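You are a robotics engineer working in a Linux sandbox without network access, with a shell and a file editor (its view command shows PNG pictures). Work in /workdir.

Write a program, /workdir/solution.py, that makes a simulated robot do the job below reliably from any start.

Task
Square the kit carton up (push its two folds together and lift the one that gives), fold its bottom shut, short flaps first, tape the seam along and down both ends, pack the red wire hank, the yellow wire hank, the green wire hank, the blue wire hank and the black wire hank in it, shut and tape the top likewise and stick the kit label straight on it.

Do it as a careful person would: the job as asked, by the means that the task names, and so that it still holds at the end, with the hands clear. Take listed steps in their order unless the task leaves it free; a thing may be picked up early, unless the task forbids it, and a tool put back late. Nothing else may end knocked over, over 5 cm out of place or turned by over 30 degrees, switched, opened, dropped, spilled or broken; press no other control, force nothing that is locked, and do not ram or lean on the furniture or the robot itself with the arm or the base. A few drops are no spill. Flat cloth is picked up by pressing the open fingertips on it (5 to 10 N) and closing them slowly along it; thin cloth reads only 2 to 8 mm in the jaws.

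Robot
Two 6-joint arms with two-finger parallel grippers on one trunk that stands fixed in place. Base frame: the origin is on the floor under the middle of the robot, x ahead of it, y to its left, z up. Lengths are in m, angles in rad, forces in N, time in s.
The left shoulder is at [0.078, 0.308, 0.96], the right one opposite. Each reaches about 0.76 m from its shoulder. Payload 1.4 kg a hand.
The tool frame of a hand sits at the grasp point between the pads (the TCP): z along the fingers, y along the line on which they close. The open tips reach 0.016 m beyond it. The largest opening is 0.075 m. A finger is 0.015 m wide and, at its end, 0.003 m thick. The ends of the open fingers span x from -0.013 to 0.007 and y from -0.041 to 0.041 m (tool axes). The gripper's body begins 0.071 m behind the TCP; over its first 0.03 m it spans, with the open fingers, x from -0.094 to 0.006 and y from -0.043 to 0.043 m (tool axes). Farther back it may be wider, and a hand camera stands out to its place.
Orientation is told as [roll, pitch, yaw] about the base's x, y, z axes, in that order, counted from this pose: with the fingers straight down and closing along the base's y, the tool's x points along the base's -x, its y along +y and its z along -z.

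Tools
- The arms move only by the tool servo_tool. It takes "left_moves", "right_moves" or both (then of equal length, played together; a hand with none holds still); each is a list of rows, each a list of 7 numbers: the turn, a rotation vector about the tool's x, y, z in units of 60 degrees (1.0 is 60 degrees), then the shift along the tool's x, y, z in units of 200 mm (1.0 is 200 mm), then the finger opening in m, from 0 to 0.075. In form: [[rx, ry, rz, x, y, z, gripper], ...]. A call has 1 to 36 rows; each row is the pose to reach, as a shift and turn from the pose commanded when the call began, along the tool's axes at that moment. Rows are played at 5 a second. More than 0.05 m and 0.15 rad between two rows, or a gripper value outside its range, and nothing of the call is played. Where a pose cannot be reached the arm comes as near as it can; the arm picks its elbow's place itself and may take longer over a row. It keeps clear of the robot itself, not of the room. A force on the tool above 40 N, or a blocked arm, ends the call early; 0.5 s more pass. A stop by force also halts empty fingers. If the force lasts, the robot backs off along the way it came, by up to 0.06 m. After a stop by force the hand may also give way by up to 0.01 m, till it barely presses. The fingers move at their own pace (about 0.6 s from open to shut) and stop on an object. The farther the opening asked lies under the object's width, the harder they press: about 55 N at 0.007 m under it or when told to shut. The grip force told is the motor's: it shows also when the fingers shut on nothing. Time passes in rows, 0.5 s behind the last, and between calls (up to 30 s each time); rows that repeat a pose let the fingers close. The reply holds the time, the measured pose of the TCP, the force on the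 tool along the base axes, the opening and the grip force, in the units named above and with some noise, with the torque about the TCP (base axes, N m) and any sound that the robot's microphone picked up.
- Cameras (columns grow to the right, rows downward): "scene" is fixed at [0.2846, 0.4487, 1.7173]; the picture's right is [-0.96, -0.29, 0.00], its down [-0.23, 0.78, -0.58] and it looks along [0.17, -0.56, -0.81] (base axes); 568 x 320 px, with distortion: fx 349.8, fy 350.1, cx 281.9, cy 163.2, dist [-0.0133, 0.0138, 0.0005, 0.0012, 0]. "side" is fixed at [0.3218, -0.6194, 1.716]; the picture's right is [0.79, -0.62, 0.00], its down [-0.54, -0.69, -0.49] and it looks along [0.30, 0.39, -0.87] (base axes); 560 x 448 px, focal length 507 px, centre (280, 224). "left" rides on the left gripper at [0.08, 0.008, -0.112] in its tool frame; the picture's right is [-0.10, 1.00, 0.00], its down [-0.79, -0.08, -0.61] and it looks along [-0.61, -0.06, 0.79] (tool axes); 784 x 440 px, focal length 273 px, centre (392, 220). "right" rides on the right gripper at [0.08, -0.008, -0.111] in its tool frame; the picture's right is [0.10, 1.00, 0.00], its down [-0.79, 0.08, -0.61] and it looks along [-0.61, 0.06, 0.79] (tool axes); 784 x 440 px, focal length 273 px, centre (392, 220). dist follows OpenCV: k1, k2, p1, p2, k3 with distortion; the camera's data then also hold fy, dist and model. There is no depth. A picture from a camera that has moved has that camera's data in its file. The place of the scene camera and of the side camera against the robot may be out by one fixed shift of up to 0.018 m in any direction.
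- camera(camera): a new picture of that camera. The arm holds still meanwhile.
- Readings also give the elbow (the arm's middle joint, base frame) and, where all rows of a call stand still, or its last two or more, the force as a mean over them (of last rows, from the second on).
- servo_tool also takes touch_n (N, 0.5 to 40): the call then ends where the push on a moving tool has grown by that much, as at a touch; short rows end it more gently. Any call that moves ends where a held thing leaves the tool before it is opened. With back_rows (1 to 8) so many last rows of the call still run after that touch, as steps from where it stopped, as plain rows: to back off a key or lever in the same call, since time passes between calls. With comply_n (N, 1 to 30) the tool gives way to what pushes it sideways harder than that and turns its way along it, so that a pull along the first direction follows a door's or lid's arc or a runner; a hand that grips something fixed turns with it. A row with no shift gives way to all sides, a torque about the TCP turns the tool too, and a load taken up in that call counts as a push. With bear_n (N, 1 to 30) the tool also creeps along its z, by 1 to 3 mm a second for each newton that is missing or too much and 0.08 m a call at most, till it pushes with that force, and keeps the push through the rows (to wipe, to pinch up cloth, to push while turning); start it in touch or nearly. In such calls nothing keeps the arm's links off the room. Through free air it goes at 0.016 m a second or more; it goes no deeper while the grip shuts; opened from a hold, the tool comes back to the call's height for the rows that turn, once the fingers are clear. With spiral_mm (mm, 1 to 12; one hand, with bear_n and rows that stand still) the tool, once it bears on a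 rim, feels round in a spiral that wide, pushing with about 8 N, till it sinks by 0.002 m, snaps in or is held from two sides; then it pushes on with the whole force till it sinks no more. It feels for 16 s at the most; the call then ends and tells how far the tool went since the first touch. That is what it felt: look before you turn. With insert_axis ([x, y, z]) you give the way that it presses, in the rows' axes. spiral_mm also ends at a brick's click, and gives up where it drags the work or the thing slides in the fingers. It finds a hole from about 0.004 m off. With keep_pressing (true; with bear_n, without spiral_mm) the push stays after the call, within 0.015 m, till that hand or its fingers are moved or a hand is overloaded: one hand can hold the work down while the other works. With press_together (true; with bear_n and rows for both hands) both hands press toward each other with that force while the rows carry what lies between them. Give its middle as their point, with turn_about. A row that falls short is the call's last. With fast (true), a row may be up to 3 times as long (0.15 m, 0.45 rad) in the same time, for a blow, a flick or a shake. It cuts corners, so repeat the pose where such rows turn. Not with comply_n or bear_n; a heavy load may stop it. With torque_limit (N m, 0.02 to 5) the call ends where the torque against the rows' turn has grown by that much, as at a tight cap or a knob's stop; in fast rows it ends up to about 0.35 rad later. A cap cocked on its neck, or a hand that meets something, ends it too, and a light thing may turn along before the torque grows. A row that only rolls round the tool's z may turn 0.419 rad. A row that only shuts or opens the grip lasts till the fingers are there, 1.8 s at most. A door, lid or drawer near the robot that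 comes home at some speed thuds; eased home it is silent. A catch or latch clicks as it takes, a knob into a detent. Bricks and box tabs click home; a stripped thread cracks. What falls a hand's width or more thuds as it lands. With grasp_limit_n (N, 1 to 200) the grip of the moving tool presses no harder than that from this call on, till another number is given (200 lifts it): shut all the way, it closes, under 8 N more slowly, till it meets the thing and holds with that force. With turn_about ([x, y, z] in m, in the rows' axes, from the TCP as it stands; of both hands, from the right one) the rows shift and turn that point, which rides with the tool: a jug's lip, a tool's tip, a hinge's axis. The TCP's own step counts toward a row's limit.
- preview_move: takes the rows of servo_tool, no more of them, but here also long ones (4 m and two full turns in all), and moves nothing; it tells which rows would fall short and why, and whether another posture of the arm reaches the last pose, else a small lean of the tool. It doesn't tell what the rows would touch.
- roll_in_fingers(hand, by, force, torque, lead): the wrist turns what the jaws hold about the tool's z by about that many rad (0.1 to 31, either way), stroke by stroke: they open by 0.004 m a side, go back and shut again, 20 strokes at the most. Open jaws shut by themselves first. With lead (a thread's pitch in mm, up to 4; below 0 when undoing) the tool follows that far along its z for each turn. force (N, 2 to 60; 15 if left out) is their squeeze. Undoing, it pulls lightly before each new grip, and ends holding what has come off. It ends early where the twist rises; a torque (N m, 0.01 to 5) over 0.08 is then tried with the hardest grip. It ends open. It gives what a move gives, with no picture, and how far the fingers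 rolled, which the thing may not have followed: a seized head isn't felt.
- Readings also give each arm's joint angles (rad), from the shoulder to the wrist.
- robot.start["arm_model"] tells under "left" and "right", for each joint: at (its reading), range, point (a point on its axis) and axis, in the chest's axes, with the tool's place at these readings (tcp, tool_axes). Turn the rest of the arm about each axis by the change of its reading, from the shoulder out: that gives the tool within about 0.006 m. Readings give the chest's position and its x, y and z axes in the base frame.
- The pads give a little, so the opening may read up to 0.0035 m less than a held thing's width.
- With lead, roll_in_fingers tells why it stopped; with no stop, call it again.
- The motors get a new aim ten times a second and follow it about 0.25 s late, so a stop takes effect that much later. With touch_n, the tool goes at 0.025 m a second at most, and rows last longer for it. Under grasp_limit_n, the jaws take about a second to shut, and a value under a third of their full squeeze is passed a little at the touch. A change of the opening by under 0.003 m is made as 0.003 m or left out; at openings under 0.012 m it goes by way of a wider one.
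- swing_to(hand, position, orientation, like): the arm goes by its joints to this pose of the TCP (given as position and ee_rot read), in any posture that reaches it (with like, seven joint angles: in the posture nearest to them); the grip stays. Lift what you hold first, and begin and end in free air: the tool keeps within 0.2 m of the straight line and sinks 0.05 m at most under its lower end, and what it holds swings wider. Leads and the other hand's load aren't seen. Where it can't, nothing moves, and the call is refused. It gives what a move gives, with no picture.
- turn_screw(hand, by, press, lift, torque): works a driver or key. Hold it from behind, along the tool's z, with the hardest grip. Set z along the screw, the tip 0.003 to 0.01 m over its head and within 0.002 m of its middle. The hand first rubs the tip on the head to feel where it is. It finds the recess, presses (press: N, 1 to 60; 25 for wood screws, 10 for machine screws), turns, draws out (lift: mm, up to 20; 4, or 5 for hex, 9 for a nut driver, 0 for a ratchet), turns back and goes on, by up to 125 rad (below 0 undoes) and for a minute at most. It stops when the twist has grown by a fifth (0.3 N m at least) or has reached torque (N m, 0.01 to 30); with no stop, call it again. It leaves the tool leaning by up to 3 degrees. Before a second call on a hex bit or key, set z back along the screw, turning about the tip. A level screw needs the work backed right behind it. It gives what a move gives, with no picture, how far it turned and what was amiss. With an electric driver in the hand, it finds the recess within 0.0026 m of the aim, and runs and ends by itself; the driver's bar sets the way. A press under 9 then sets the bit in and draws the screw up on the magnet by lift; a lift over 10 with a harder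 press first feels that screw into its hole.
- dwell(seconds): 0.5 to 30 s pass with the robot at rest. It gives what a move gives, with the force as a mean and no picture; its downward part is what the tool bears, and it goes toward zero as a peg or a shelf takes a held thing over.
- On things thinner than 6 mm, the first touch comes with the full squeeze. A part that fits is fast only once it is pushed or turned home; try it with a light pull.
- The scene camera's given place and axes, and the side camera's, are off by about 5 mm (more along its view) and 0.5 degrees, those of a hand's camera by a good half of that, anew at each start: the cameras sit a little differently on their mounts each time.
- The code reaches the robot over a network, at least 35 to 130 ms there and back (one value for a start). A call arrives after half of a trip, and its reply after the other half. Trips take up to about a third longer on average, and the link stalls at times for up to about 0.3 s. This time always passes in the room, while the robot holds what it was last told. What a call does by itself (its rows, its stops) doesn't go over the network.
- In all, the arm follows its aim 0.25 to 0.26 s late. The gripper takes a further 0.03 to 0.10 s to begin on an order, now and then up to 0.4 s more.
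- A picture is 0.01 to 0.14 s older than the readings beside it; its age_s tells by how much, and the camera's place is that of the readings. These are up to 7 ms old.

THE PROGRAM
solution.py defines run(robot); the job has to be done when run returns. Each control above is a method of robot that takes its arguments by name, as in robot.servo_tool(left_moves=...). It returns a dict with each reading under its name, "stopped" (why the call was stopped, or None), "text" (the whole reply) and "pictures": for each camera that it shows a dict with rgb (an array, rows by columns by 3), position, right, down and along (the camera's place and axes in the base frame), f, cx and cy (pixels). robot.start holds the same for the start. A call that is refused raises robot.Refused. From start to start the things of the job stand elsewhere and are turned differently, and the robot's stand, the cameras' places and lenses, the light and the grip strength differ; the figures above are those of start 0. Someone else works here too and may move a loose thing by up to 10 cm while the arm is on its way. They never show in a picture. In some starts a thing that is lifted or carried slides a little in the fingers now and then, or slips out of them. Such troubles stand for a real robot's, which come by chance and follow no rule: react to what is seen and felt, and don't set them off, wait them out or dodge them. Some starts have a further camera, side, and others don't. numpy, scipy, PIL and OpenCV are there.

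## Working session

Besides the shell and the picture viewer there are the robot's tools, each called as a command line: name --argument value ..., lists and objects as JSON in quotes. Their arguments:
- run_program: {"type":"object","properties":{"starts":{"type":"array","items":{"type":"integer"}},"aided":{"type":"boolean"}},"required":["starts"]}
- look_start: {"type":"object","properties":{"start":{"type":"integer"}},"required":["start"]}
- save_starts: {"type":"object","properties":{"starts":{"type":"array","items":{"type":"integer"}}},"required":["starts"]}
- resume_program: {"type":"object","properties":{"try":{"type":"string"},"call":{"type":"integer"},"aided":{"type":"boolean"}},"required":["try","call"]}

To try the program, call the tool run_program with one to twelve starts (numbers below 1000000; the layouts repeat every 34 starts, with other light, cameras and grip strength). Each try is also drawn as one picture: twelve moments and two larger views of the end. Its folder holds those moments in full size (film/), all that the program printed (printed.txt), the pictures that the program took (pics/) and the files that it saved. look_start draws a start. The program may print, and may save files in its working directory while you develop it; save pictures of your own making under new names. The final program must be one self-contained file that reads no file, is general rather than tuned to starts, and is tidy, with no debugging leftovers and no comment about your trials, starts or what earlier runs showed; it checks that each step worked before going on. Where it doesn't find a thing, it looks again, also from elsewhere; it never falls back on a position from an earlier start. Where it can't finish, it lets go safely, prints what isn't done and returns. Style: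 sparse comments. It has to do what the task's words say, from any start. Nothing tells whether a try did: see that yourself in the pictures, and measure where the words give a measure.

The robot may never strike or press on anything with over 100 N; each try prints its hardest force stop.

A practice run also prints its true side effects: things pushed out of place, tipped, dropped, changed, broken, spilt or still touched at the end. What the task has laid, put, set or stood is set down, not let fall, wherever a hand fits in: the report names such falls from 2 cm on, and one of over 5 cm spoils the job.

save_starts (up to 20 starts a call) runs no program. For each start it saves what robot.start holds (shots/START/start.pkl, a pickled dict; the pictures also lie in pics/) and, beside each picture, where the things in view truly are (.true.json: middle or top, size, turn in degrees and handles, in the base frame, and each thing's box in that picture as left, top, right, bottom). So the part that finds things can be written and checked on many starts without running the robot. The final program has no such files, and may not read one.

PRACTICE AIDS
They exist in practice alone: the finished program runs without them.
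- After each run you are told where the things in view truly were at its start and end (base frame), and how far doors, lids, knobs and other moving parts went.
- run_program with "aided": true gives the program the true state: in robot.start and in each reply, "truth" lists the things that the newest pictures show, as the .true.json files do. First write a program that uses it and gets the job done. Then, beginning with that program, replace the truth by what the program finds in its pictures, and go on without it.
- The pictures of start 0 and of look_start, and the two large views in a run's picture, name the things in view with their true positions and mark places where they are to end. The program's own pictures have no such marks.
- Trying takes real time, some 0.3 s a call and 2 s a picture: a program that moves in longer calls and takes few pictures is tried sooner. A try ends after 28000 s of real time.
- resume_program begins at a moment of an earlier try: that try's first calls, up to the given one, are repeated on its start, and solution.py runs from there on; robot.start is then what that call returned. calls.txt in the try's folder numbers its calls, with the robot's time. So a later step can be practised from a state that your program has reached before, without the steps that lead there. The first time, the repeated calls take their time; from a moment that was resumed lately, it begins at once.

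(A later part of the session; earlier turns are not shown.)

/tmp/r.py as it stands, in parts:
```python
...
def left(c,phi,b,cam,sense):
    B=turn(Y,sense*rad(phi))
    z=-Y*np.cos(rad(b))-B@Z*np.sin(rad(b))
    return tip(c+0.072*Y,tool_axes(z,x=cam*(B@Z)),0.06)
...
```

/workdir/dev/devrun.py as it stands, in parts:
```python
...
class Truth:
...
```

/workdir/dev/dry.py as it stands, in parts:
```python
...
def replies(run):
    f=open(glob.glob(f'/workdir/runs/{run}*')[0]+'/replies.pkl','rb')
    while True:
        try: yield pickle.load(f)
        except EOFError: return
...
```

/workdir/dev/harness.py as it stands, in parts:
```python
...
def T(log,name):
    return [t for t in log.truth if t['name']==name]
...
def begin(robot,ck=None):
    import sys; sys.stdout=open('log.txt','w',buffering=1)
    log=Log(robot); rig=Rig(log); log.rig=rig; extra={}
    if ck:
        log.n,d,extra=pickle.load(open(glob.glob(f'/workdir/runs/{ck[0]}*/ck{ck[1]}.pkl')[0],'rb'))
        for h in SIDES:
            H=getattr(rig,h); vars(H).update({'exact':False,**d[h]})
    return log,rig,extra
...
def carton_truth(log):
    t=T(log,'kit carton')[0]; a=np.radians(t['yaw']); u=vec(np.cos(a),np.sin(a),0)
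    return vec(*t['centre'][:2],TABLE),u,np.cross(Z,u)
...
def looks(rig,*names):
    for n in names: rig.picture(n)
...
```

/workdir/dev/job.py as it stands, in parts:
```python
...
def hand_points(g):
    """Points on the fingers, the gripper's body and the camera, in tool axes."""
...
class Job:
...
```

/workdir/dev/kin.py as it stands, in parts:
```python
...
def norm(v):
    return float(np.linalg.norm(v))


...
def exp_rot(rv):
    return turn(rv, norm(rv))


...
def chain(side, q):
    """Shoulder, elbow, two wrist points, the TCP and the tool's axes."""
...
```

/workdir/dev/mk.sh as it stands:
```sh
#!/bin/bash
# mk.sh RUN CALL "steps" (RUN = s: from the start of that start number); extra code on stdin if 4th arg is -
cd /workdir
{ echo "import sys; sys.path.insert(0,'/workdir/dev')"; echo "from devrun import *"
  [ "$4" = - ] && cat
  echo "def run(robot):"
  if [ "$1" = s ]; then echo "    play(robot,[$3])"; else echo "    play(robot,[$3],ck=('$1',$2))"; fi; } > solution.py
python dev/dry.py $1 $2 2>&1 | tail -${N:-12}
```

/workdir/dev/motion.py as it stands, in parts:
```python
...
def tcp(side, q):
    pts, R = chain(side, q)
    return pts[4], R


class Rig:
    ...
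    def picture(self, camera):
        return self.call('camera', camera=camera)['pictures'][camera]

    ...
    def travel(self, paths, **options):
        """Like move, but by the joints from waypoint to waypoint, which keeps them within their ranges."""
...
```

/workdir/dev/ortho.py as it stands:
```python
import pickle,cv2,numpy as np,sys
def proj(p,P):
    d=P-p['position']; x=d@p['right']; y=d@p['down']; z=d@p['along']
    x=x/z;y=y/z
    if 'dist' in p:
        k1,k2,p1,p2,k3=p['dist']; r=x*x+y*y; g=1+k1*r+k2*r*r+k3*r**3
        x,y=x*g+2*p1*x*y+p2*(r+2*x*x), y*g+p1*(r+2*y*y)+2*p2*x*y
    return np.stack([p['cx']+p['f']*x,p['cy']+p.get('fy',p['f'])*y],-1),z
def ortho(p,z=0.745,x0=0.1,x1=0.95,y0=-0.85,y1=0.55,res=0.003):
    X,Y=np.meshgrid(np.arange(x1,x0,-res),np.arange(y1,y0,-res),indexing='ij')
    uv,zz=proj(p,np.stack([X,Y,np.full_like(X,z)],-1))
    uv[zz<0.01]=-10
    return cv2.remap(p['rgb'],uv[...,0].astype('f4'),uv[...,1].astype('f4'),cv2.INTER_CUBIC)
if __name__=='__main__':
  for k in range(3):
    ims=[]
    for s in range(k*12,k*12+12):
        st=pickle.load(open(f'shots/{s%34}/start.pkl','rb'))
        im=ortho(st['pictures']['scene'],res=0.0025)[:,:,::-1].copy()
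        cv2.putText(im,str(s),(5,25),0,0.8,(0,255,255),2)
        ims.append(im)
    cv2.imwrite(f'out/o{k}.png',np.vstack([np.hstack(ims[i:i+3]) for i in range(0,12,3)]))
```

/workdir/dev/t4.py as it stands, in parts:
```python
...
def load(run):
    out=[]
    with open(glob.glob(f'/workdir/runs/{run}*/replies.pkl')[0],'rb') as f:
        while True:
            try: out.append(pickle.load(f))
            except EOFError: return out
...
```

```bash
cd /workdir; cat > dev/t9.py <<'E'
import sys; sys.path.insert(0,'/workdir/dev')
from kin import *
from ortho import proj
import json,pickle
from scipy.optimize import least_squares
np.set_printoptions(precision=1,suppress=True)
for s in range(34):
    st=pickle.load(open(f'shots/{s}/start.pkl','rb')); o=f'{s:2d}'
    for cam in('left','right','scene','side'):
        p={k:np.array(v) if isinstance(v,list) else v for k,v in st['pictures'][cam].items()}
        H,W=p['rgb'].shape[:2]
        th=[t for t in json.load(open(f'shots/{s}/pics/000_{cam}.true.json'))['things'] if 'box' in t and t['name'] in('wire hank','kit label') and min(t['box'][:2])>1 and t['box'][2]<W-2 and t['box'][3]<H-2]
        if len(th)<3: o+=f' | {cam[:2]} -'; continue
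        P=np.array([t['centre'] for t in th]); uv=np.array([[(b[0]+b[2])/2,(b[1]+b[3])/2] for b in[t['box'] for t in th]])
        def f(x):
            R=exp_rot(x[:3]); c=np.array(st.get(cam+'_position',p['position'])); q=dict(p,position=c+R@(p['position']-c)+x[3:],right=R@p['right'],down=R@p['down'],along=R@p['along'])
            return np.r_[(proj(q,P)[0]-uv).ravel(),x[3:]/0.004,x[:3]/0.06]
        r=least_squares(f,np.zeros(6),loss='soft_l1')
        o+=f' | {cam[:2]}{len(th)} {np.degrees(r.x[:3])}{(r.x[3:]*1000).round()} {np.median(np.abs(r.fun[:-6])):.1f}'
    print(o)
E
python dev/t9.py | sed 's/  */ /g; s/\[ /[/g; s/\. / /g; s/\.\]/]/g'
```

```text
 0 | le5 [-2.4 -0.3 -1.2][1 3 4] 0.7 | ri5 [0.1 -5.4 0.3][2 12 -3] 0.7 | sc6 [0.4 -0.5 0.4][0 -0 -1] 0.3 | si5 [0.5 0.2 -1.3][-0 1 1] 1.4
 1 | le6 [-0.6 -5.6 0.7][-8 0 -4] 0.7 | ri6 [-5.5 4.1 -3.6][-5 -7 46] 1.1 | sc6 [-0.2 0.1 0.5][0 -0 0] 0.3 | si6 [0.2 0.1 0.5][-0 -0 2] 0.6
 2 | le6 [-1.6 1.9 -0.6][2 16 -4] 0.8 | ri6 [-1.9 -3.2 -2.3][-0 4 -1] 0.8 | sc6 [-0.4 -1 0 ][-1 -1 -0] 0.8 | si4 [-0.3 -0.2 -0 ][0 0 -0] 1.4
 3 | le4 [-0.1 -3 -0.8][1 15 2] 0.7 | ri5 [0 -2.5 -1 ][-1 3 -1] 0.5 | sc6 [0.7 -0.4 -0.9][0 0 0] 0.7 | si6 [-0.3 -0.3 -0.3][-1 -0 0] 0.7
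 4 | le5 [-0.3 3.2 -1.1][-2 -9 5] 0.4 | ri6 [-1.4 -0.6 1.4][-3 1 -2] 0.7 | sc6 [0.3 0.1 -1.1][-0 -0 -0] 0.3 | si5 [-1 0.6 0.6][0 -1 -0] 1.1
 5 | le5 [1.7 -2.8 0.3][-0 2 0] 1.0 | ri6 [2.3 -1.9 1.9][-4 -4 0] 0.6 | sc6 [-0 -0.6 0.6][-0 -0 0] 0.2 | si3 [0.5 -0.3 -0.4][-0 0 0] 0.2
 6 | le6 [-1.8 2 1.7][-4 -8 -0] 0.7 | ri6 [5.3 -2.7 0.9][-5 10 -2] 1.1 | sc5 [-0.3 -0.8 0.7][0 0 0] 0.7 | si6 [0.3 -0.3 0.1][-0 0 2] 0.4
 7 | le6 [-1.9 -2.3 -1.1][4 -6 1] 0.7 | ri5 [-1.1 0.5 1.1][-1 5 4] 1.0 | sc5 [0.5 -0.6 -0 ][-0 0 0] 0.9 | si6 [0.7 0 0.2][0 -5 -4] 1.4
 8 | le4 [0.1 0.6 -0.3][-8 2 -1] 0.4 | ri5 [-1.3 3 1.9][4 -11 1] 1.1 | sc5 [-1.2 -1.2 1.9][1 0 -0] 0.7 | si6 [-0.2 -0 0.2][0 1 1] 0.2
 9 | le6 [-0.9 -4.2 -0.6][2 -4 2] 0.8 | ri6 [-0.3 0.9 3.8][4 -3 -10] 0.9 | sc5 [-0.6 -0 -0.3][-0 -0 0] 0.4 | si6 [0.4 -0.2 0.1][-1 1 -1] 1.3
10 | le6 [-4.8 -2.3 -1.4][-3 -4 3] 0.9 | ri6 [0.9 0.5 -0.9][6 -1 8] 0.8 | sc4 [-0.9 -0.5 0.4][-1 -1 0] 0.5 | si6 [-0.5 -0.2 -0.1][-0 -1 -1] 1.2
11 | le5 [4.6 2.7 -1.8][2 -2 1] 1.0 | ri4 [-1.6 0.2 2.1][6 -5 -1] 0.5 | sc6 [0.2 -1.4 0.4][1 1 -1] 1.4 | si6 [0.6 -0.3 -0.1][0 -1 1] 0.4
12 | le3 [0 1.9 2.5][-3 2 12] 1.6 | ri5 [0.1 -0 -5.3][-4 -4 -8] 0.9 | sc3 [0.3 0.9 -0.2][0 1 -1] 0.7 | si6 [0.6 0.1 -0 ][1 3 1] 0.6
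13 | le5 [-0.5 -2.3 0 ][-3 3 -1] 0.8 | ri5 [0.2 -2 2.2][5 0 -3] 1.2 | sc6 [0.2 -0.2 0 ][-0 1 0] 0.7 | si6 [0.1 -0.2 0.1][-0 -0 -1] 0.3
14 | le5 [1.4 -0.1 -0 ][0 5 1] 0.6 | ri6 [-1.9 1.6 -3.1][-2 -2 -1] 1.0 | sc5 [-0.7 -0.6 0.5][-0 1 -1] 0.6 | si6 [-0.1 -0.5 0.3][0 -0 -0] 0.6
15 | le5 [1.1 -1.8 0.5][6 6 -3] 0.7 | ri5 [0.1 -1.2 -0.8][0 -4 -13] 1.0 | sc5 [0.3 -0.2 0.5][1 1 0] 0.5 | si6 [-0.2 -0.5 -0.6][1 4 1] 0.4
16 | le4 [1.3 -3.9 5.4][-1 9 1] 0.9 | ri5 [0.4 0.3 0.3][0 -3 -1] 0.5 | sc6 [0.5 -1 -0.2][0 0 -0] 0.5 | si6 [0.3 -0.7 0.1][0 0 -0] 0.3
17 | le5 [-0.8 1.8 0.3][-3 -0 -1] 1.1 | ri5 [-0.7 1.3 0.7][2 2 -1] 1.4 | sc6 [-0.2 0.7 0.5][0 0 -0] 0.5 | si6 [0.1 0.4 0.1][-0 0 0] 0.3
18 | le6 [-2 2.1 4.2][9 -1 4] 0.6 | ri6 [-1.1 -1.1 -2.4][3 2 -7] 1.0 | sc5 [-0.4 0.1 0.1][0 -0 -1] 1.1 | si6 [-0.2 0.1 0.4][1 -1 -2] 0.6
19 | le5 [-2.5 0.7 -1.4][4 9 3] 1.2 | ri5 [-2.7 4.4 -3.1][-2 -3 8] 1.6 | sc5 [0.5 0.1 -0.7][-0 1 0] 0.5 | si6 [0.2 -0.2 -0.5][0 1 0] 0.4
20 | le5 [1.7 1.5 0.6][0 2 -2] 1.0 | ri5 [0.2 0.5 -0.5][-1 -5 -0] 1.1 | sc6 [0.3 -0 -0 ][-0 0 -1] 0.7 | si3 [0.4 -0.3 0.3][-0 -3 0] 0.6
21 | le4 [-2.6 2.6 -1.1][2 -5 0] 0.6 | ri4 [-2.1 -0.4 -1.1][-1 -0 -0] 0.6 | sc6 [0 0.6 0.5][-0 -0 0] 0.8 | si6 [-0.2 -0.5 0.4][0 -1 1] 0.5
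22 | le6 [-0.9 -2.4 -1.4][-8 5 1] 0.7 | ri5 [-0.7 -2.6 -0.6][-2 -1 1] 0.3 | sc5 [0.1 0.5 -0.4][-0 -0 0] 0.3 | si6 [0 0.6 0.4][-2 0 -0] 0.8
23 | le5 [4.1 1.6 -1.1][2 11 -7] 0.8 | ri5 [-0.5 -0.5 1.1][-1 -2 0] 0.6 | sc5 [-0.1 -0.2 -0.9][1 1 -2] 0.5 | si6 [-0.6 -0.2 0.3][-0 -1 -0] 0.7
24 | le4 [-1.5 -0.9 1.9][-2 8 2] 0.8 | ri4 [-2.5 -0.2 -1.5][4 3 -3] 0.8 | sc6 [-0.2 -0.3 -0 ][-1 -1 -1] 0.6 | si4 [-0.3 0.3 -0.3][-2 3 2] 0.9
25 | le6 [-0.5 -2.2 -0.7][-3 -2 -1] 0.7 | ri5 [-1.4 0.7 -1 ][-3 -9 -1] 1.6 | sc6 [0.3 0.5 -0.2][-1 -0 0] 0.6 | si6 [-0.5 0.4 0.2][-0 0 0] 0.2
26 | le3 [2.4 -1.6 -0.1][-2 -7 2] 0.8 | ri6 [-2.6 -0.8 1.9][-3 -4 5] 1.0 | sc6 [0.9 -0.3 0.1][-0 -1 -1] 0.5 | si3 [-0.6 0.1 0.3][0 1 -1] 0.9
27 | le6 [1.5 0.6 1.5][-4 -1 4] 0.5 | ri6 [-3 2.1 -2.9][-3 -1 16] 1.4 | sc6 [0.1 1.1 -0.2][0 0 -1] 0.9 | si6 [0.2 0.1 -0.9][-0 -1 -0] 0.5
28 | le4 [-0.8 -1.8 2.3][-3 5 -0] 0.6 | ri5 [1.3 0.6 -2.9][3 3 -6] 0.5 | sc5 [0.7 0.5 0.9][0 0 0] 0.7 | si6 [0.7 0.3 0.4][1 0 1] 1.2
29 | le4 [-2.3 4.1 -0.6][1 3 -0] 0.4 | ri6 [2.9 2.1 1.4][11 -16 -0] 1.5 | sc6 [-0.2 -0.6 -0.5][1 -1 -1] 0.5 | si6 [-0.3 -0.5 -0.3][0 -1 -0] 0.6
30 | le4 [0.9 -0.6 1.5][2 1 -1] 0.4 | ri4 [-2.8 -0.6 0.1][-4 -1 1] 1.0 | sc6 [0.4 -0.2 0.2][0 -1 -1] 0.7 | si4 [0.1 0.3 -0.3][1 0 -1] 0.6
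31 | le6 [-0.7 1.9 5.8][0 -10 0] 0.8 | ri5 [-1.7 0.3 0.1][2 -11 -5] 0.9 | sc4 [-0.2 -0.9 0.9][2 2 -1] 0.5 | si6 [-0.1 -0.1 0.4][0 2 0] 0.9
32 | le6 [-0.3 -2 -2.8][-2 5 -0] 0.8 | ri5 [0.9 2 2.3][3 -3 1] 0.8 | sc5 [-0 -0.4 -0.5][0 -2 -1] 0.8 | si5 [0.1 -0.3 -0.1][-0 0 0] 0.5
33 | le6 [-0.6 -1.7 4.2][-3 -5 3] 0.7 | ri6 [-2.3 0.3 4.4][-2 -6 1] 0.6 | sc5 [0.2 0.9 0.1][-0 -1 1] 0.7 | si6 [0.5 0.5 0 ][0 -0 1] 0.6
```

```bash
cd /workdir; python - <<'E'
import cv2,numpy as np
ims=[cv2.imread(f'shots/{s}/pics/000_{c}.png')[::-1,::-1] for s,c in((1,'right'),(6,'left'),(12,'right'),(29,'left'),(17,'right'),(22,'right'))]
cv2.imwrite('out/a.png',np.vstack([np.hstack(ims[i:i+2]) for i in(0,2,4)]))
E
```

```text
(no output)
```

View /workdir/out/a.png

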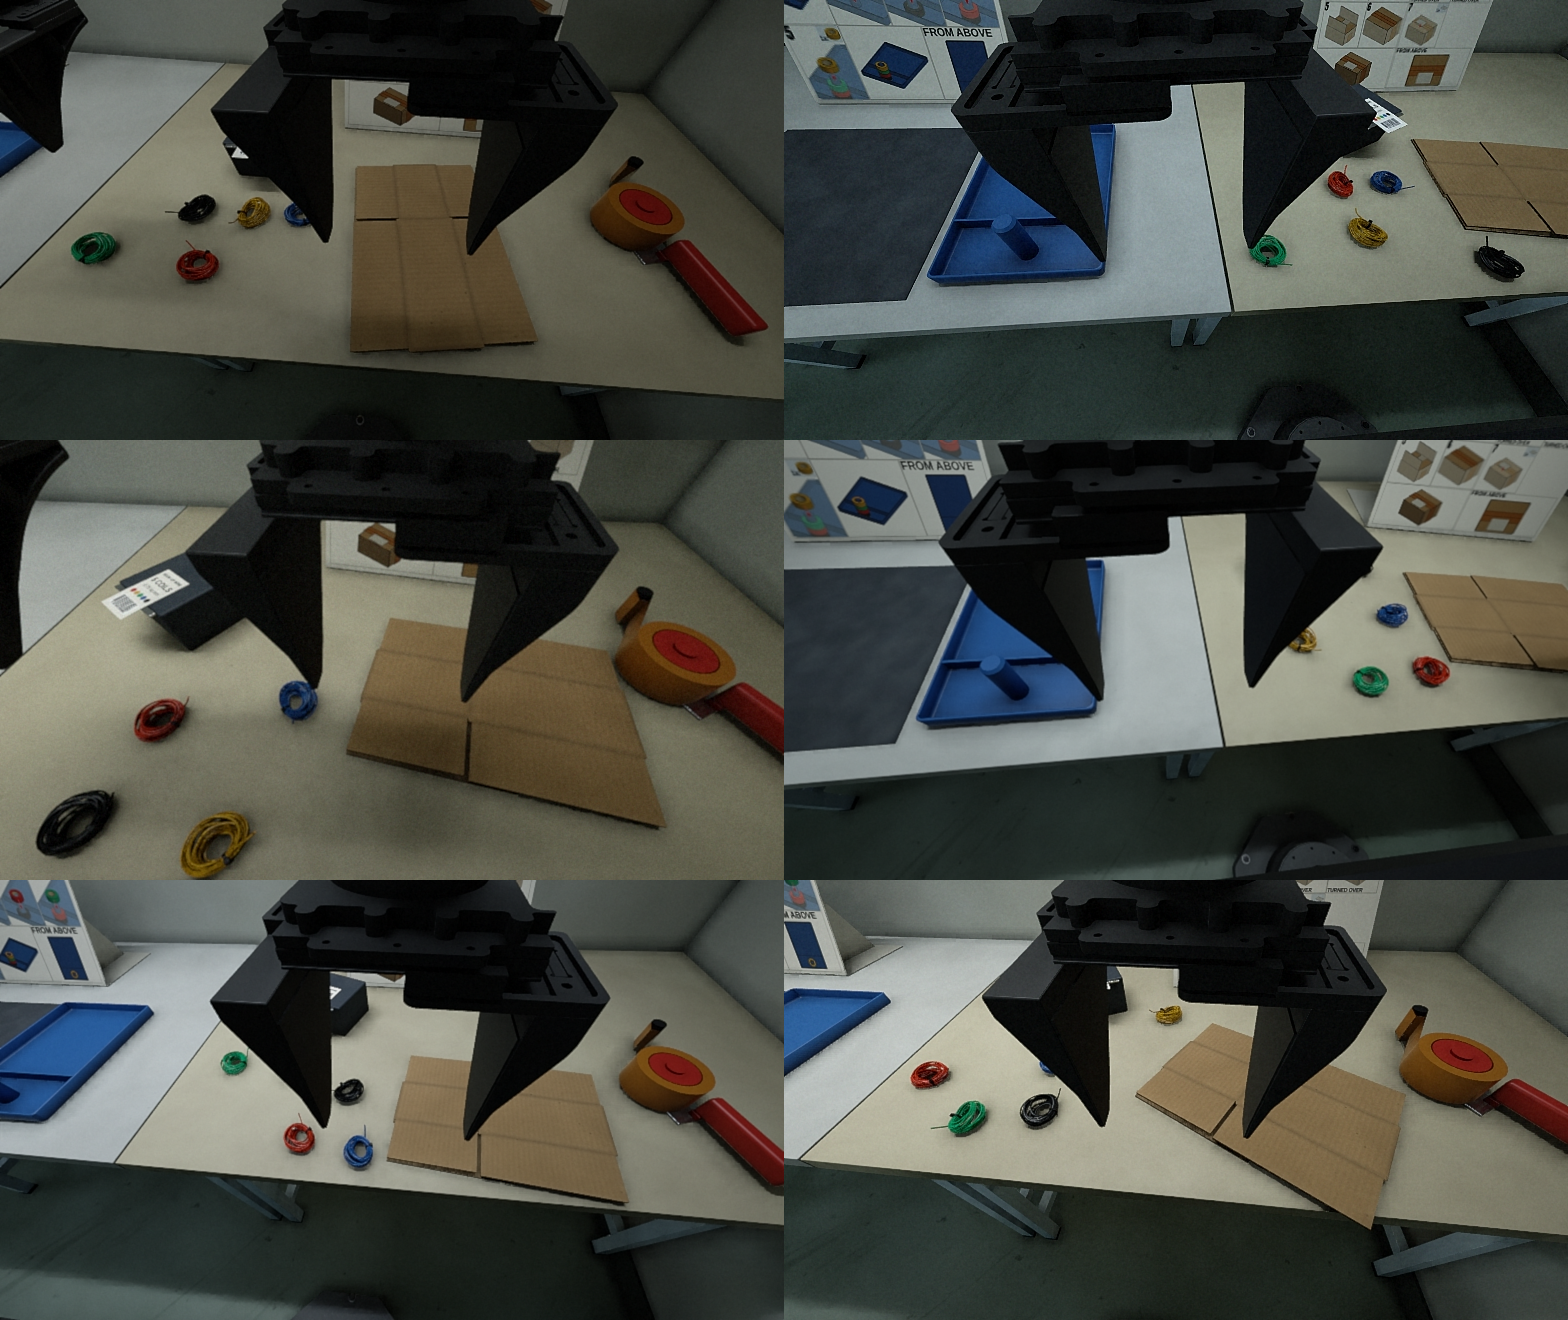

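```bash
cd /workdir; cat > dev/calrun.py <<'E'
from devrun import *
from ortho import proj
CAM=vec(.08,0,-.112); CA=np.array([[0,1,0],[-.79,0,-.61],[-.61,0,.79]])
def seen(p,R,P):
    d=(P-(p+R@CAM))@R@CA.T; u=392+273*d[:,0]/d[:,2]; v=220+273*d[:,1]/d[:,2]
    return (d[:,2]>.05)&(u>15)&(u<770)&(v>15)&(v<425)&~((v>185)&(abs(u-392)<60+(v-185)*.8))
def safe(side,q):
    pts,R=chain(side,q); P=pts[4]+hand_points(0)@R.T
    return P[:,2].min()>.87 and P[:,0].min()>.17 and P[:,0].max()<.62 and (P[:,1]*SIDES[side]).min()>-.17 and pts[2][2]>.95 and pts[2][0]>.17
def sweep(job,side,n=16):
    rig=job.rig; H=getattr(rig,side); O=rig.left if side=='right' else rig.right; sg=SIDES[side]
    hk=np.array([t['centre'] for t in T(job.eyes.log,'wire hank')]); c,u,v=carton_truth(job.eyes.log)
    co=np.array([c+a*u+b*v for a in(-.1,.24) for b in(-.115,.115)])
    rng=np.random.default_rng(1); Q=[]
    while len(Q)<200:
        q=rng.uniform(Q_LOW+.12,Q_HIGH-.12); q[0]=rng.uniform(-1.3,.3)*sg
        if not safe(side,q): continue
        pts,R=chain(side,q)
        if R[2,2]<-.35 and seen(pts[4],R,hk).sum()>=3 and seen(pts[4],R,co).sum()>=2: Q.append(q)
    Q=np.array(Q); pick=[0]; W=Q/Q.std(0)
    while len(pick)<n: pick.append(int(np.argmax(np.min([np.linalg.norm(W-W[i],axis=1) for i in pick],0))))
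    rig.travel({O:[(vec(.28,-.5*sg,1.05),DOWN,0)],H:[(vec(.33,.2*sg,1.03),DOWN,0)]})
    q=H.q; left=[Q[i] for i in pick]
    while left:
        ok=[k for k in range(len(left)) if all(safe(side,q+(left[k]-q)*t) for t in np.linspace(.1,1,10))]
        if not ok: break
        q=left.pop(min(ok,key=lambda k:norm(left[k]-q)))
        rig.travel({H:[(*tcp(side,q),0)]},hold=2); rig.picture(side)
    rig.travel({H:[(vec(.33,.2*sg,1.03),DOWN,0)]})
    looks(rig,'scene','side')
E
dev/mk.sh s 0 - <<'E' 2>/dev/null
E
cat > solution.py <<'E'
import sys; sys.path.insert(0,'/workdir/dev')
from calrun import *
def run(robot):
    log,rig,extra=begin(robot); job=Job(rig,Truth(log,rig)); tr=log.truth
    for side in SIDES:
        log.truth=tr; sweep(job,side)
E
for s in 0 1 6 29; do time python dev/dry.py s $s 2>&1 | tail -3; done
```

```text
Traceback (most recent call last):
  File "/workdir/dev/dry.py", line 45, in <module>
    try: runpy.run_path('/workdir/solution.py')['run'](Fake()); print('dry run ok',file=out)
         ~~~~~~~~~~~~~~^^^^^^^^^^^^^^^^^^^^^^^^
  File "/workdir/solution.py", line 4
    play(robot,[-])
                 ^
SyntaxError: invalid syntax
dry run ok
    t=T(log,'kit carton')[0]; a=np.radians(t['yaw']); u=vec(np.cos(a),np.sin(a),0)
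      ~~~~~~~~~~~~~~~~~~~^^^
IndexError: list index out of range
dry run ok
dry run ok
real	0m35.599s
user	0m35.705s
sys	0m0.076s

real	0m0.563s
user	0m0.631s
sys	0m0.100s

real	0m33.576s
user	0m33.675s
sys	0m0.088s

real	0m36.321s
user	0m36.389s
sys	0m0.101s
```

run_program --starts '[0,6,29,31,33]' --aided true

```text
start 0: the program ran to its end; ended at 171 s after 72 calls; force stops 0; side effects: none; picture: runs/066_start0/film.png
truly, at the start (base frame, m): kit carton middle [0.487, -0.304, 0.742], turned -66.0 degrees; wire hank middle [0.512, 0.037, 0.753], turned -13.0 degrees; kit carton inside top [0.451, -0.32, 0.813], turned -66.0 degrees; wire hank middle [0.521, 0.194, 0.753], turned -65.0 degrees; wire hank middle [0.437, 0.031, 0.753], turned -93.0 degrees; wire hank middle [0.429, -0.08, 0.753], turned 142.0 degrees; wire hank middle [0.656, 0.089, 0.753], turned 46.0 degrees; kit label middle [0.631, -0.057, 0.815], turned -72.0 degrees; kit carton left bottom flap middle [0.404, -0.309, 0.748], turned to 0.0 degrees (shut 90.0, open 0.0); kit carton front bottom flap middle [0.413, -0.338, 0.742], turned to 0.0 degrees (shut 90.0, open 0.0); kit carton left wall middle [0.474, -0.277, 0.748], turned to 2.0 degrees (shut 90.0, open 0.0); kit carton left top flap middle [0.545, -0.245, 0.748], turned to 0.0 degrees (shut 90.0, open 0.0); kit carton front top flap middle [0.561, -0.271, 0.742], turned to 0.0 degrees (shut 90.0, open 0.0); kit carton back bottom flap middle [0.47, -0.465, 0.751], turned to 0.0 degrees (shut 90.0, open 0.0); kit carton back wall middle [0.544, -0.432, 0.751], turned to 178.0 degrees (shut 90.0, open 0.0); tote middle [0.568, 0.547, 0.782], turned -90.0 degrees
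truly, at the end (base frame, m): kit carton middle [0.487, -0.304, 0.742], turned -66.0 degrees; wire hank middle [0.512, 0.037, 0.753], turned -13.0 degrees; kit carton inside top [0.451, -0.32, 0.813], turned -66.0 degrees; wire hank middle [0.521, 0.194, 0.753], turned -65.0 degrees; wire hank middle [0.437, 0.031, 0.753], turned -93.0 degrees; wire hank middle [0.429, -0.08, 0.753], turned 142.0 degrees; wire hank middle [0.656, 0.089, 0.753], turned 46.0 degrees; kit label middle [0.631, -0.057, 0.815], turned -72.0 degrees; kit carton left bottom flap middle [0.404, -0.309, 0.748], turned to 0.0 degrees (shut 90.0, open 0.0); kit carton left wall middle [0.474, -0.277, 0.748], turned to 2.0 degrees (shut 90.0, open 0.0); kit carton front bottom flap middle [0.413, -0.338, 0.742], turned to 0.0 degrees (shut 90.0, open 0.0); kit carton left top flap middle [0.545, -0.245, 0.748], turned to 0.0 degrees (shut 90.0, open 0.0); kit carton front top flap middle [0.561, -0.271, 0.742], turned to 0.0 degrees (shut 90.0, open 0.0); tote middle [0.568, 0.547, 0.782], turned -90.0 degrees; kit carton back bottom flap middle [0.47, -0.465, 0.751], turned to 0.0 degrees (shut 90.0, open 0.0); kit carton back wall middle [0.544, -0.432, 0.751], turned to 178.0 degrees (shut 90.0, open 0.0)
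truly, parts that move: kit carton left bottom flap turns from 90 (shut) to 0 (open) degrees: 0 at the start, 0 to 0 on the way, 0 at the end; kit carton front bottom flap turns from 90 (shut) to 0 (open) degrees: 0 at the start, 0 to 0 on the way, 0 at the end; kit carton left wall turns from 90 (shut) to 0 (open) degrees: 2 at the start, 2 to 2 on the way, 2 at the end; kit carton left top flap turns from 90 (shut) to 0 (open) degrees: 0 at the start, 0 to 0 on the way, 0 at the end; kit carton front top flap turns from 90 (shut) to 0 (open) degrees: 0 at the start, 0 to 0 on the way, 0 at the end; kit carton back bottom flap turns from 90 (shut) to 0 (open) degrees: 0 at the start, 0 to 0 on the way, 0 at the end; kit carton back wall turns from 90 (shut) to 0 (open) degrees: 178 at the start, 178 to 178 on the way, 178 at the end; kit carton back top flap turns from 90 (shut) to 0 (open) degrees: 0 at the start, 0 to 0 on the way, 0 at the end

start 6: the program ran to its end; ended at 165 s after 73 calls; force stops 0; side effects: none; picture: runs/066_start6/film.png
truly, at the start (base frame, m): kit carton middle [0.512, -0.183, 0.742], turned -99.0 degrees; wire hank middle [0.515, 0.116, 0.753], turned -81.0 degrees; kit carton inside top [0.473, -0.177, 0.813], turned -99.0 degrees; wire hank middle [0.416, 0.112, 0.753], turned -105.0 degrees; wire hank middle [0.377, 0.285, 0.753], turned 23.0 degrees; wire hank middle [0.512, 0.019, 0.753], turned -29.0 degrees; wire hank middle [0.349, -0.069, 0.753], turned 39.0 degrees; kit label middle [0.627, 0.03, 0.815], turned -65.0 degrees; kit carton left bottom flap middle [0.44, -0.141, 0.748], turned to 0.0 degrees (shut 90.0, open 0.0); kit carton front bottom flap middle [0.432, -0.171, 0.742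], turned to 0.0 degrees (shut 90.0, open 0.0); kit carton back bottom flap middle [0.41, -0.309, 0.751], turned to 0.0 degrees (shut 90.0, open 0.0); kit carton left wall middle [0.517, -0.153, 0.748], turned to 2.0 degrees (shut 90.0, open 0.0); kit carton right bottom flap middle [0.41, -0.339, 0.744], turned to -0.0 degrees (shut 90.0, open 0.0); kit carton back wall middle [0.491, -0.321, 0.751], turned to 178.0 degrees (shut 90.0, open 0.0); kit carton right wall middle [0.486, -0.351, 0.744], turned to 2.0 degrees (shut 90.0, open 0.0); tote middle [0.518, 0.647, 0.782], turned -90.0 degrees
truly, at the end (base frame, m): kit carton middle [0.512, -0.183, 0.742], turned -99.0 degrees; wire hank middle [0.515, 0.116, 0.753], turned -81.0 degrees; kit carton inside top [0.473, -0.177, 0.813], turned -99.0 degrees; wire hank middle [0.416, 0.112, 0.753], turned -105.0 degrees; wire hank middle [0.377, 0.285, 0.753], turned 23.0 degrees; wire hank middle [0.512, 0.019, 0.753], turned -29.0 degrees; wire hank middle [0.349, -0.069, 0.753], turned 39.0 degrees; kit label middle [0.627, 0.03, 0.815], turned -65.0 degrees; kit carton front bottom flap middle [0.432, -0.171, 0.742], turned to 0.0 degrees (shut 90.0, open 0.0); kit carton left bottom flap middle [0.44, -0.141, 0.748], turned to 0.0 degrees (shut 90.0, open 0.0); kit carton back bottom flap middle [0.41, -0.309, 0.751], turned to 0.0 degrees (shut 90.0, open 0.0); kit carton right bottom flap middle [0.41, -0.339, 0.744], turned to -0.0 degrees (shut 90.0, open 0.0); kit carton left wall middle [0.517, -0.153, 0.748], turned to 2.0 degrees (shut 90.0, open 0.0); kit carton back wall middle [0.491, -0.321, 0.751], turned to 178.0 degrees (shut 90.0, open 0.0); kit carton right wall middle [0.486, -0.351,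 0.744], turned to 2.0 degrees (shut 90.0, open 0.0); kit carton left top flap middle [0.593, -0.165, 0.748], turned to 0.0 degrees (shut 90.0, open 0.0)
truly, parts that move: kit carton left bottom flap turns from 90 (shut) to 0 (open) degrees: 0 at the start, 0 to 0 on the way, 0 at the end; kit carton front bottom flap turns from 90 (shut) to 0 (open) degrees: 0 at the start, 0 to 0 on the way, 0 at the end; kit carton back bottom flap turns from 90 (shut) to 0 (open) degrees: 0 at the start, 0 to 0 on the way, 0 at the end; kit carton left wall turns from 90 (shut) to 0 (open) degrees: 2 at the start, 2 to 2 on the way, 2 at the end; kit carton right bottom flap turns from 90 (shut) to 0 (open) degrees: -0 at the start, -0 to -0 on the way, -0 at the end; kit carton back wall turns from 90 (shut) to 0 (open) degrees: 178 at the start, 178 to 178 on the way, 178 at the end; kit carton right wall turns from 90 (shut) to 0 (open) degrees: 2 at the start, 2 to 2 on the way, 2 at the end; kit carton left top flap turns from 90 (shut) to 0 (open) degrees: 0 at the start, 0 to 0 on the way, 0 at the end

start 29: the program ran to its end; ended at 159 s after 72 calls; force stops 0; side effects: none; picture: runs/066_start29/film.png
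truly, at the start (base frame, m): kit carton middle [0.504, -0.184, 0.742], turned -101.0 degrees; wire hank middle [0.388, -0.008, 0.753], turned 84.0 degrees; kit carton inside top [0.466, -0.177, 0.813], turned -101.0 degrees; wire hank middle [0.462, 0.191, 0.753], turned 87.0 degrees; wire hank middle [0.381, 0.11, 0.753], turned -95.0 degrees; wire hank middle [0.511, -0.003, 0.753], turned -176.0 degrees; wire hank middle [0.647, -0.008, 0.753], turned 158.0 degrees; kit label middle [0.598, 0.154, 0.815], turned -77.0 degrees; kit carton front bottom flap middle [0.425, -0.169, 0.742], turned to 0.0 degrees (shut 90.0, open 0.0); kit carton left bottom flap middle [0.434, -0.14, 0.748], turned to 0.0 degrees (shut 90.0, open 0.0); kit carton back bottom flap middle [0.398, -0.306, 0.751], turned to 0.0 degrees (shut 90.0, open 0.0); kit carton left wall middle [0.51, -0.154, 0.748], turned to 2.0 degrees (shut 90.0, open 0.0); kit carton back wall middle [0.478, -0.321, 0.751], turned to 178.0 degrees (shut 90.0, open 0.0); kit carton left top flap middle [0.586, -0.169, 0.748], turned to 0.0 degrees (shut 90.0, open 0.0); kit carton front top flap middle [0.584, -0.199, 0.742], turned to 0.0 degrees (shut 90.0, open 0.0); kit carton back top flap middle [0.558, -0.337, 0.751], turned to 0.0 degrees (shut 90.0, open 0.0)
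truly, at the end (base frame, m): kit carton middle [0.504, -0.184, 0.742], turned -101.0 degrees; wire hank middle [0.388, -0.008, 0.753], turned 84.0 degrees; kit carton inside top [0.466, -0.177, 0.813], turned -101.0 degrees; wire hank middle [0.462, 0.191, 0.753], turned 87.0 degrees; wire hank middle [0.381, 0.11, 0.753], turned -95.0 degrees; wire hank middle [0.511, -0.003, 0.753], turned -176.0 degrees; wire hank middle [0.647, -0.008, 0.753], turned 158.0 degrees; kit label middle [0.598, 0.154, 0.815], turned -77.0 degrees; kit carton front bottom flap middle [0.425, -0.169, 0.742], turned to 0.0 degrees (shut 90.0, open 0.0); kit carton left bottom flap middle [0.434, -0.14, 0.748], turned to 0.0 degrees (shut 90.0, open 0.0); kit carton back bottom flap middle [0.398, -0.306, 0.751], turned to 0.0 degrees (shut 90.0, open 0.0); kit carton left wall middle [0.51, -0.154, 0.748], turned to 2.0 degrees (shut 90.0, open 0.0); kit carton back wall middle [0.478, -0.321, 0.751], turned to 178.0 degrees (shut 90.0, open 0.0); kit carton left top flap middle [0.586, -0.169, 0.748], turned to 0.0 degrees (shut 90.0, open 0.0); kit carton front top flap middle [0.584, -0.199, 0.742], turned to 0.0 degrees (shut 90.0, open 0.0); kit carton back top flap middle [0.558, -0.337, 0.751], turned to 0.0 degrees (shut 90.0, open 0.0)
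truly, parts that move: kit carton front bottom flap turns from 90 (shut) to 0 (open) degrees: 0 at the start, 0 to 0 on the way, 0 at the end; kit carton left bottom flap turns from 90 (shut) to 0 (open) degrees: 0 at the start, 0 to 0 on the way, 0 at the end; kit carton back bottom flap turns from 90 (shut) to 0 (open) degrees: 0 at the start, 0 to 0 on the way, 0 at the end; kit carton left wall turns from 90 (shut) to 0 (open) degrees: 2 at the start, 2 to 2 on the way, 2 at the end; kit carton back wall turns from 90 (shut) to 0 (open) degrees: 178 at the start, 178 to 178 on the way, 178 at the end; kit carton left top flap turns from 90 (shut) to 0 (open) degrees: 0 at the start, 0 to 0 on the way, 0 at the end; kit carton front top flap turns from 90 (shut) to 0 (open) degrees: 0 at the start, 0 to 0 on the way, 0 at the end; kit carton back top flap turns from 90 (shut) to 0 (open) degrees: 0 at the start, 0 to 0 on the way, 0 at the end

start 31: the program ran to its end; ended at 177 s after 73 calls; force stops 0; side effects: none; picture: runs/066_start31/film.png
truly, at the start (base frame, m): kit carton middle [0.489, -0.113, 0.742], turned -115.0 degrees; wire hank middle [0.304, -0.03, 0.753], turned 96.0 degrees; kit carton inside top [0.453, -0.096, 0.813], turned -115.0 degrees; wire hank middle [0.327, 0.143, 0.753], turned -138.0 degrees; wire hank middle [0.357, 0.327, 0.753], turned 82.0 degrees; wire hank middle [0.443, 0.117, 0.753], turned -5.0 degrees; wire hank middle [0.492, 0.266, 0.753], turned 84.0 degrees; kit label middle [0.536, 0.094, 0.815], turned -94.0 degrees; kit carton back bottom flap middle [0.356, -0.205, 0.751], turned to 0.0 degrees (shut 90.0, open 0.0); kit carton front bottom flap middle [0.416, -0.078, 0.742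], turned to 0.0 degrees (shut 90.0, open 0.0); kit carton left bottom flap middle [0.432, -0.053, 0.748], turned to 0.0 degrees (shut 90.0, open 0.0); kit carton right bottom flap middle [0.347, -0.234, 0.744], turned to -0.0 degrees (shut 90.0, open 0.0); kit carton back wall middle [0.43, -0.239, 0.751], turned to 178.0 degrees (shut 90.0, open 0.0); kit carton left wall middle [0.502, -0.085, 0.748], turned to 2.0 degrees (shut 90.0, open 0.0); kit carton right wall middle [0.417, -0.267, 0.744], turned to 2.0 degrees (shut 90.0, open 0.0); kit carton back top flap middle [0.504, -0.274, 0.751], turned to 0.0 degrees (shut 90.0, open 0.0)
truly, at the end (base frame, m): kit carton middle [0.489, -0.113, 0.742], turned -115.0 degrees; wire hank middle [0.304, -0.03, 0.753], turned 96.0 degrees; kit carton inside top [0.453, -0.096, 0.813], turned -115.0 degrees; wire hank middle [0.327, 0.143, 0.753], turned -138.0 degrees; wire hank middle [0.357, 0.327, 0.753], turned 82.0 degrees; wire hank middle [0.443, 0.117, 0.753], turned -5.0 degrees; wire hank middle [0.492, 0.266, 0.753], turned 84.0 degrees; kit label middle [0.536, 0.094, 0.815], turned -94.0 degrees; kit carton back bottom flap middle [0.356, -0.205, 0.751], turned to 0.0 degrees (shut 90.0, open 0.0); kit carton right bottom flap middle [0.347, -0.234, 0.744], turned to -0.0 degrees (shut 90.0, open 0.0); kit carton back wall middle [0.43, -0.239, 0.751], turned to 178.0 degrees (shut 90.0, open 0.0); kit carton right wall middle [0.417, -0.267, 0.744], turned to 2.0 degrees (shut 90.0, open 0.0); kit carton front bottom flap middle [0.416, -0.078, 0.742], turned to 0.0 degrees (shut 90.0, open 0.0); kit carton left bottom flap middle [0.432, -0.053, 0.748], turned to 0.0 degrees (shut 90.0, open 0.0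); kit carton back top flap middle [0.504, -0.274, 0.751], turned to 0.0 degrees (shut 90.0, open 0.0); kit carton right top flap middle [0.487, -0.299, 0.744], turned to -0.0 degrees (shut 90.0, open 0.0)
truly, parts that move: kit carton back bottom flap turns from 90 (shut) to 0 (open) degrees: 0 at the start, 0 to 0 on the way, 0 at the end; kit carton front bottom flap turns from 90 (shut) to 0 (open) degrees: 0 at the start, 0 to 0 on the way, 0 at the end; kit carton left bottom flap turns from 90 (shut) to 0 (open) degrees: 0 at the start, 0 to 0 on the way, 0 at the end; kit carton right bottom flap turns from 90 (shut) to 0 (open) degrees: -0 at the start, -0 to -0 on the way, -0 at the end; kit carton back wall turns from 90 (shut) to 0 (open) degrees: 178 at the start, 178 to 178 on the way, 178 at the end; kit carton left wall turns from 90 (shut) to 0 (open) degrees: 2 at the start, 2 to 2 on the way, 2 at the end; kit carton right wall turns from 90 (shut) to 0 (open) degrees: 2 at the start, 2 to 2 on the way, 2 at the end; kit carton back top flap turns from 90 (shut) to 0 (open) degrees: 0 at the start, 0 to 0 on the way, 0 at the end

start 33: the program ran to its end; ended at 178 s after 72 calls; force stops 0; side effects: none; picture: runs/066_start33/film.png
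truly, at the start (base frame, m): kit carton middle [0.342, -0.102, 0.742], turned -79.0 degrees; wire hank middle [0.307, 0.076, 0.753], turned -59.0 degrees; kit carton inside top [0.303, -0.11, 0.813], turned -79.0 degrees; wire hank middle [0.314, 0.349, 0.753], turned 154.0 degrees; wire hank middle [0.3, 0.186, 0.753], turned 95.0 degrees; wire hank middle [0.529, 0.04, 0.753], turned -3.0 degrees; wire hank middle [0.397, 0.238, 0.753], turned -99.0 degrees; kit label middle [0.484, 0.203, 0.815], turned -114.0 degrees; kit carton left bottom flap middle [0.26, -0.087, 0.748], turned to 0.0 degrees (shut 90.0, open 0.0); kit carton front bottom flap middle [0.262, -0.118, 0.742], turned to 0.0 degrees (shut 90.0, open 0.0); kit carton left wall middle [0.336, -0.073, 0.748], turned to 2.0 degrees (shut 90.0, open 0.0); kit carton left top flap middle [0.412, -0.058, 0.748], turned to 0.0 degrees (shut 90.0, open 0.0); kit carton front top flap middle [0.422, -0.087, 0.742], turned to 0.0 degrees (shut 90.0, open 0.0); label feeder middle [0.518, 0.188, 0.777], turned -114.0 degrees; kit carton back bottom flap middle [0.288, -0.255, 0.751], turned to 0.0 degrees (shut 90.0, open 0.0); kit carton back wall middle [0.368, -0.24, 0.751], turned to 178.0 degrees (shut 90.0, open 0.0)
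truly, at the end (base frame, m): kit carton middle [0.342, -0.102, 0.742], turned -79.0 degrees; wire hank middle [0.307, 0.076, 0.753], turned -59.0 degrees; kit carton inside top [0.303, -0.11, 0.813], turned -79.0 degrees; wire hank middle [0.314, 0.349, 0.753], turned 154.0 degrees; wire hank middle [0.3, 0.186, 0.753], turned 95.0 degrees; wire hank middle [0.529, 0.04, 0.753], turned -3.0 degrees; wire hank middle [0.397, 0.238, 0.753], turned -99.0 degrees; kit label middle [0.484, 0.203, 0.815], turned -114.0 degrees; kit carton back wall middle [0.368, -0.24, 0.751], turned to 178.0 degrees (shut 90.0, open 0.0); kit carton back bottom flap middle [0.288, -0.255, 0.751], turned to 0.0 degrees (shut 90.0, open 0.0); kit carton right wall middle [0.374, -0.27, 0.744], turned to 2.0 degrees (shut 90.0, open 0.0); kit carton right bottom flap middle [0.297, -0.284, 0.744], turned to -0.0 degrees (shut 90.0, open 0.0); kit carton back top flap middle [0.448, -0.225, 0.751], turned to 0.0 degrees (shut 90.0, open 0.0); kit carton front bottom flap middle [0.262, -0.118, 0.742], turned to 0.0 degrees (shut 90.0, open 0.0); kit carton left wall middle [0.336, -0.073, 0.748], turned to 2.0 degrees (shut 90.0, open 0.0); kit carton left bottom flap middle [0.26, -0.087, 0.748], turned to 0.0 degrees (shut 90.0, open 0.0)
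truly, parts that move: kit carton left bottom flap turns from 90 (shut) to 0 (open) degrees: 0 at the start, 0 to 0 on the way, 0 at the end; kit carton front bottom flap turns from 90 (shut) to 0 (open) degrees: 0 at the start, 0 to 0 on the way, 0 at the end; kit carton left wall turns from 90 (shut) to 0 (open) degrees: 2 at the start, 2 to 2 on the way, 2 at the end; kit carton left top flap turns from 90 (shut) to 0 (open) degrees: 0 at the start, 0 to 0 on the way, 0 at the end; kit carton front top flap turns from 90 (shut) to 0 (open) degrees: 0 at the start, 0 to 0 on the way, 0 at the end; kit carton back bottom flap turns from 90 (shut) to 0 (open) degrees: 0 at the start, 0 to 0 on the way, 0 at the end; kit carton back wall turns from 90 (shut) to 0 (open) degrees: 178 at the start, 178 to 178 on the way, 178 at the end; kit carton right bottom flap turns from 90 (shut) to 0 (open) degrees: -0 at the start, -0 to -0 on the way, -0 at the end
```

```bash
cd /workdir; python dev/sheet.py 066_start29 4 0.5 left right 1-46; grep -c cam runs/066_start*/log.txt; grep "left'\|cam" runs/066_start29/log.txt | head -3; python - <<'E'
import pickle
f=open('/workdir/runs/066_start29/replies.pkl','rb')
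for i in range(3): r=pickle.load(f)
print(r[0],r[1],list(r[3]))
E
```

```text
/workdir/runs/066_start29 20
runs/066_start0/log.txt:36
runs/066_start29/log.txt:36
runs/066_start31/log.txt:36
runs/066_start33/log.txt:36
runs/066_start6/log.txt:36
#3 cam left (1.2s)
#5 cam left (1.6s)
#7 cam left (1.2s)
3 camera ['stopped', 'text', 'taken', 'truth']
```

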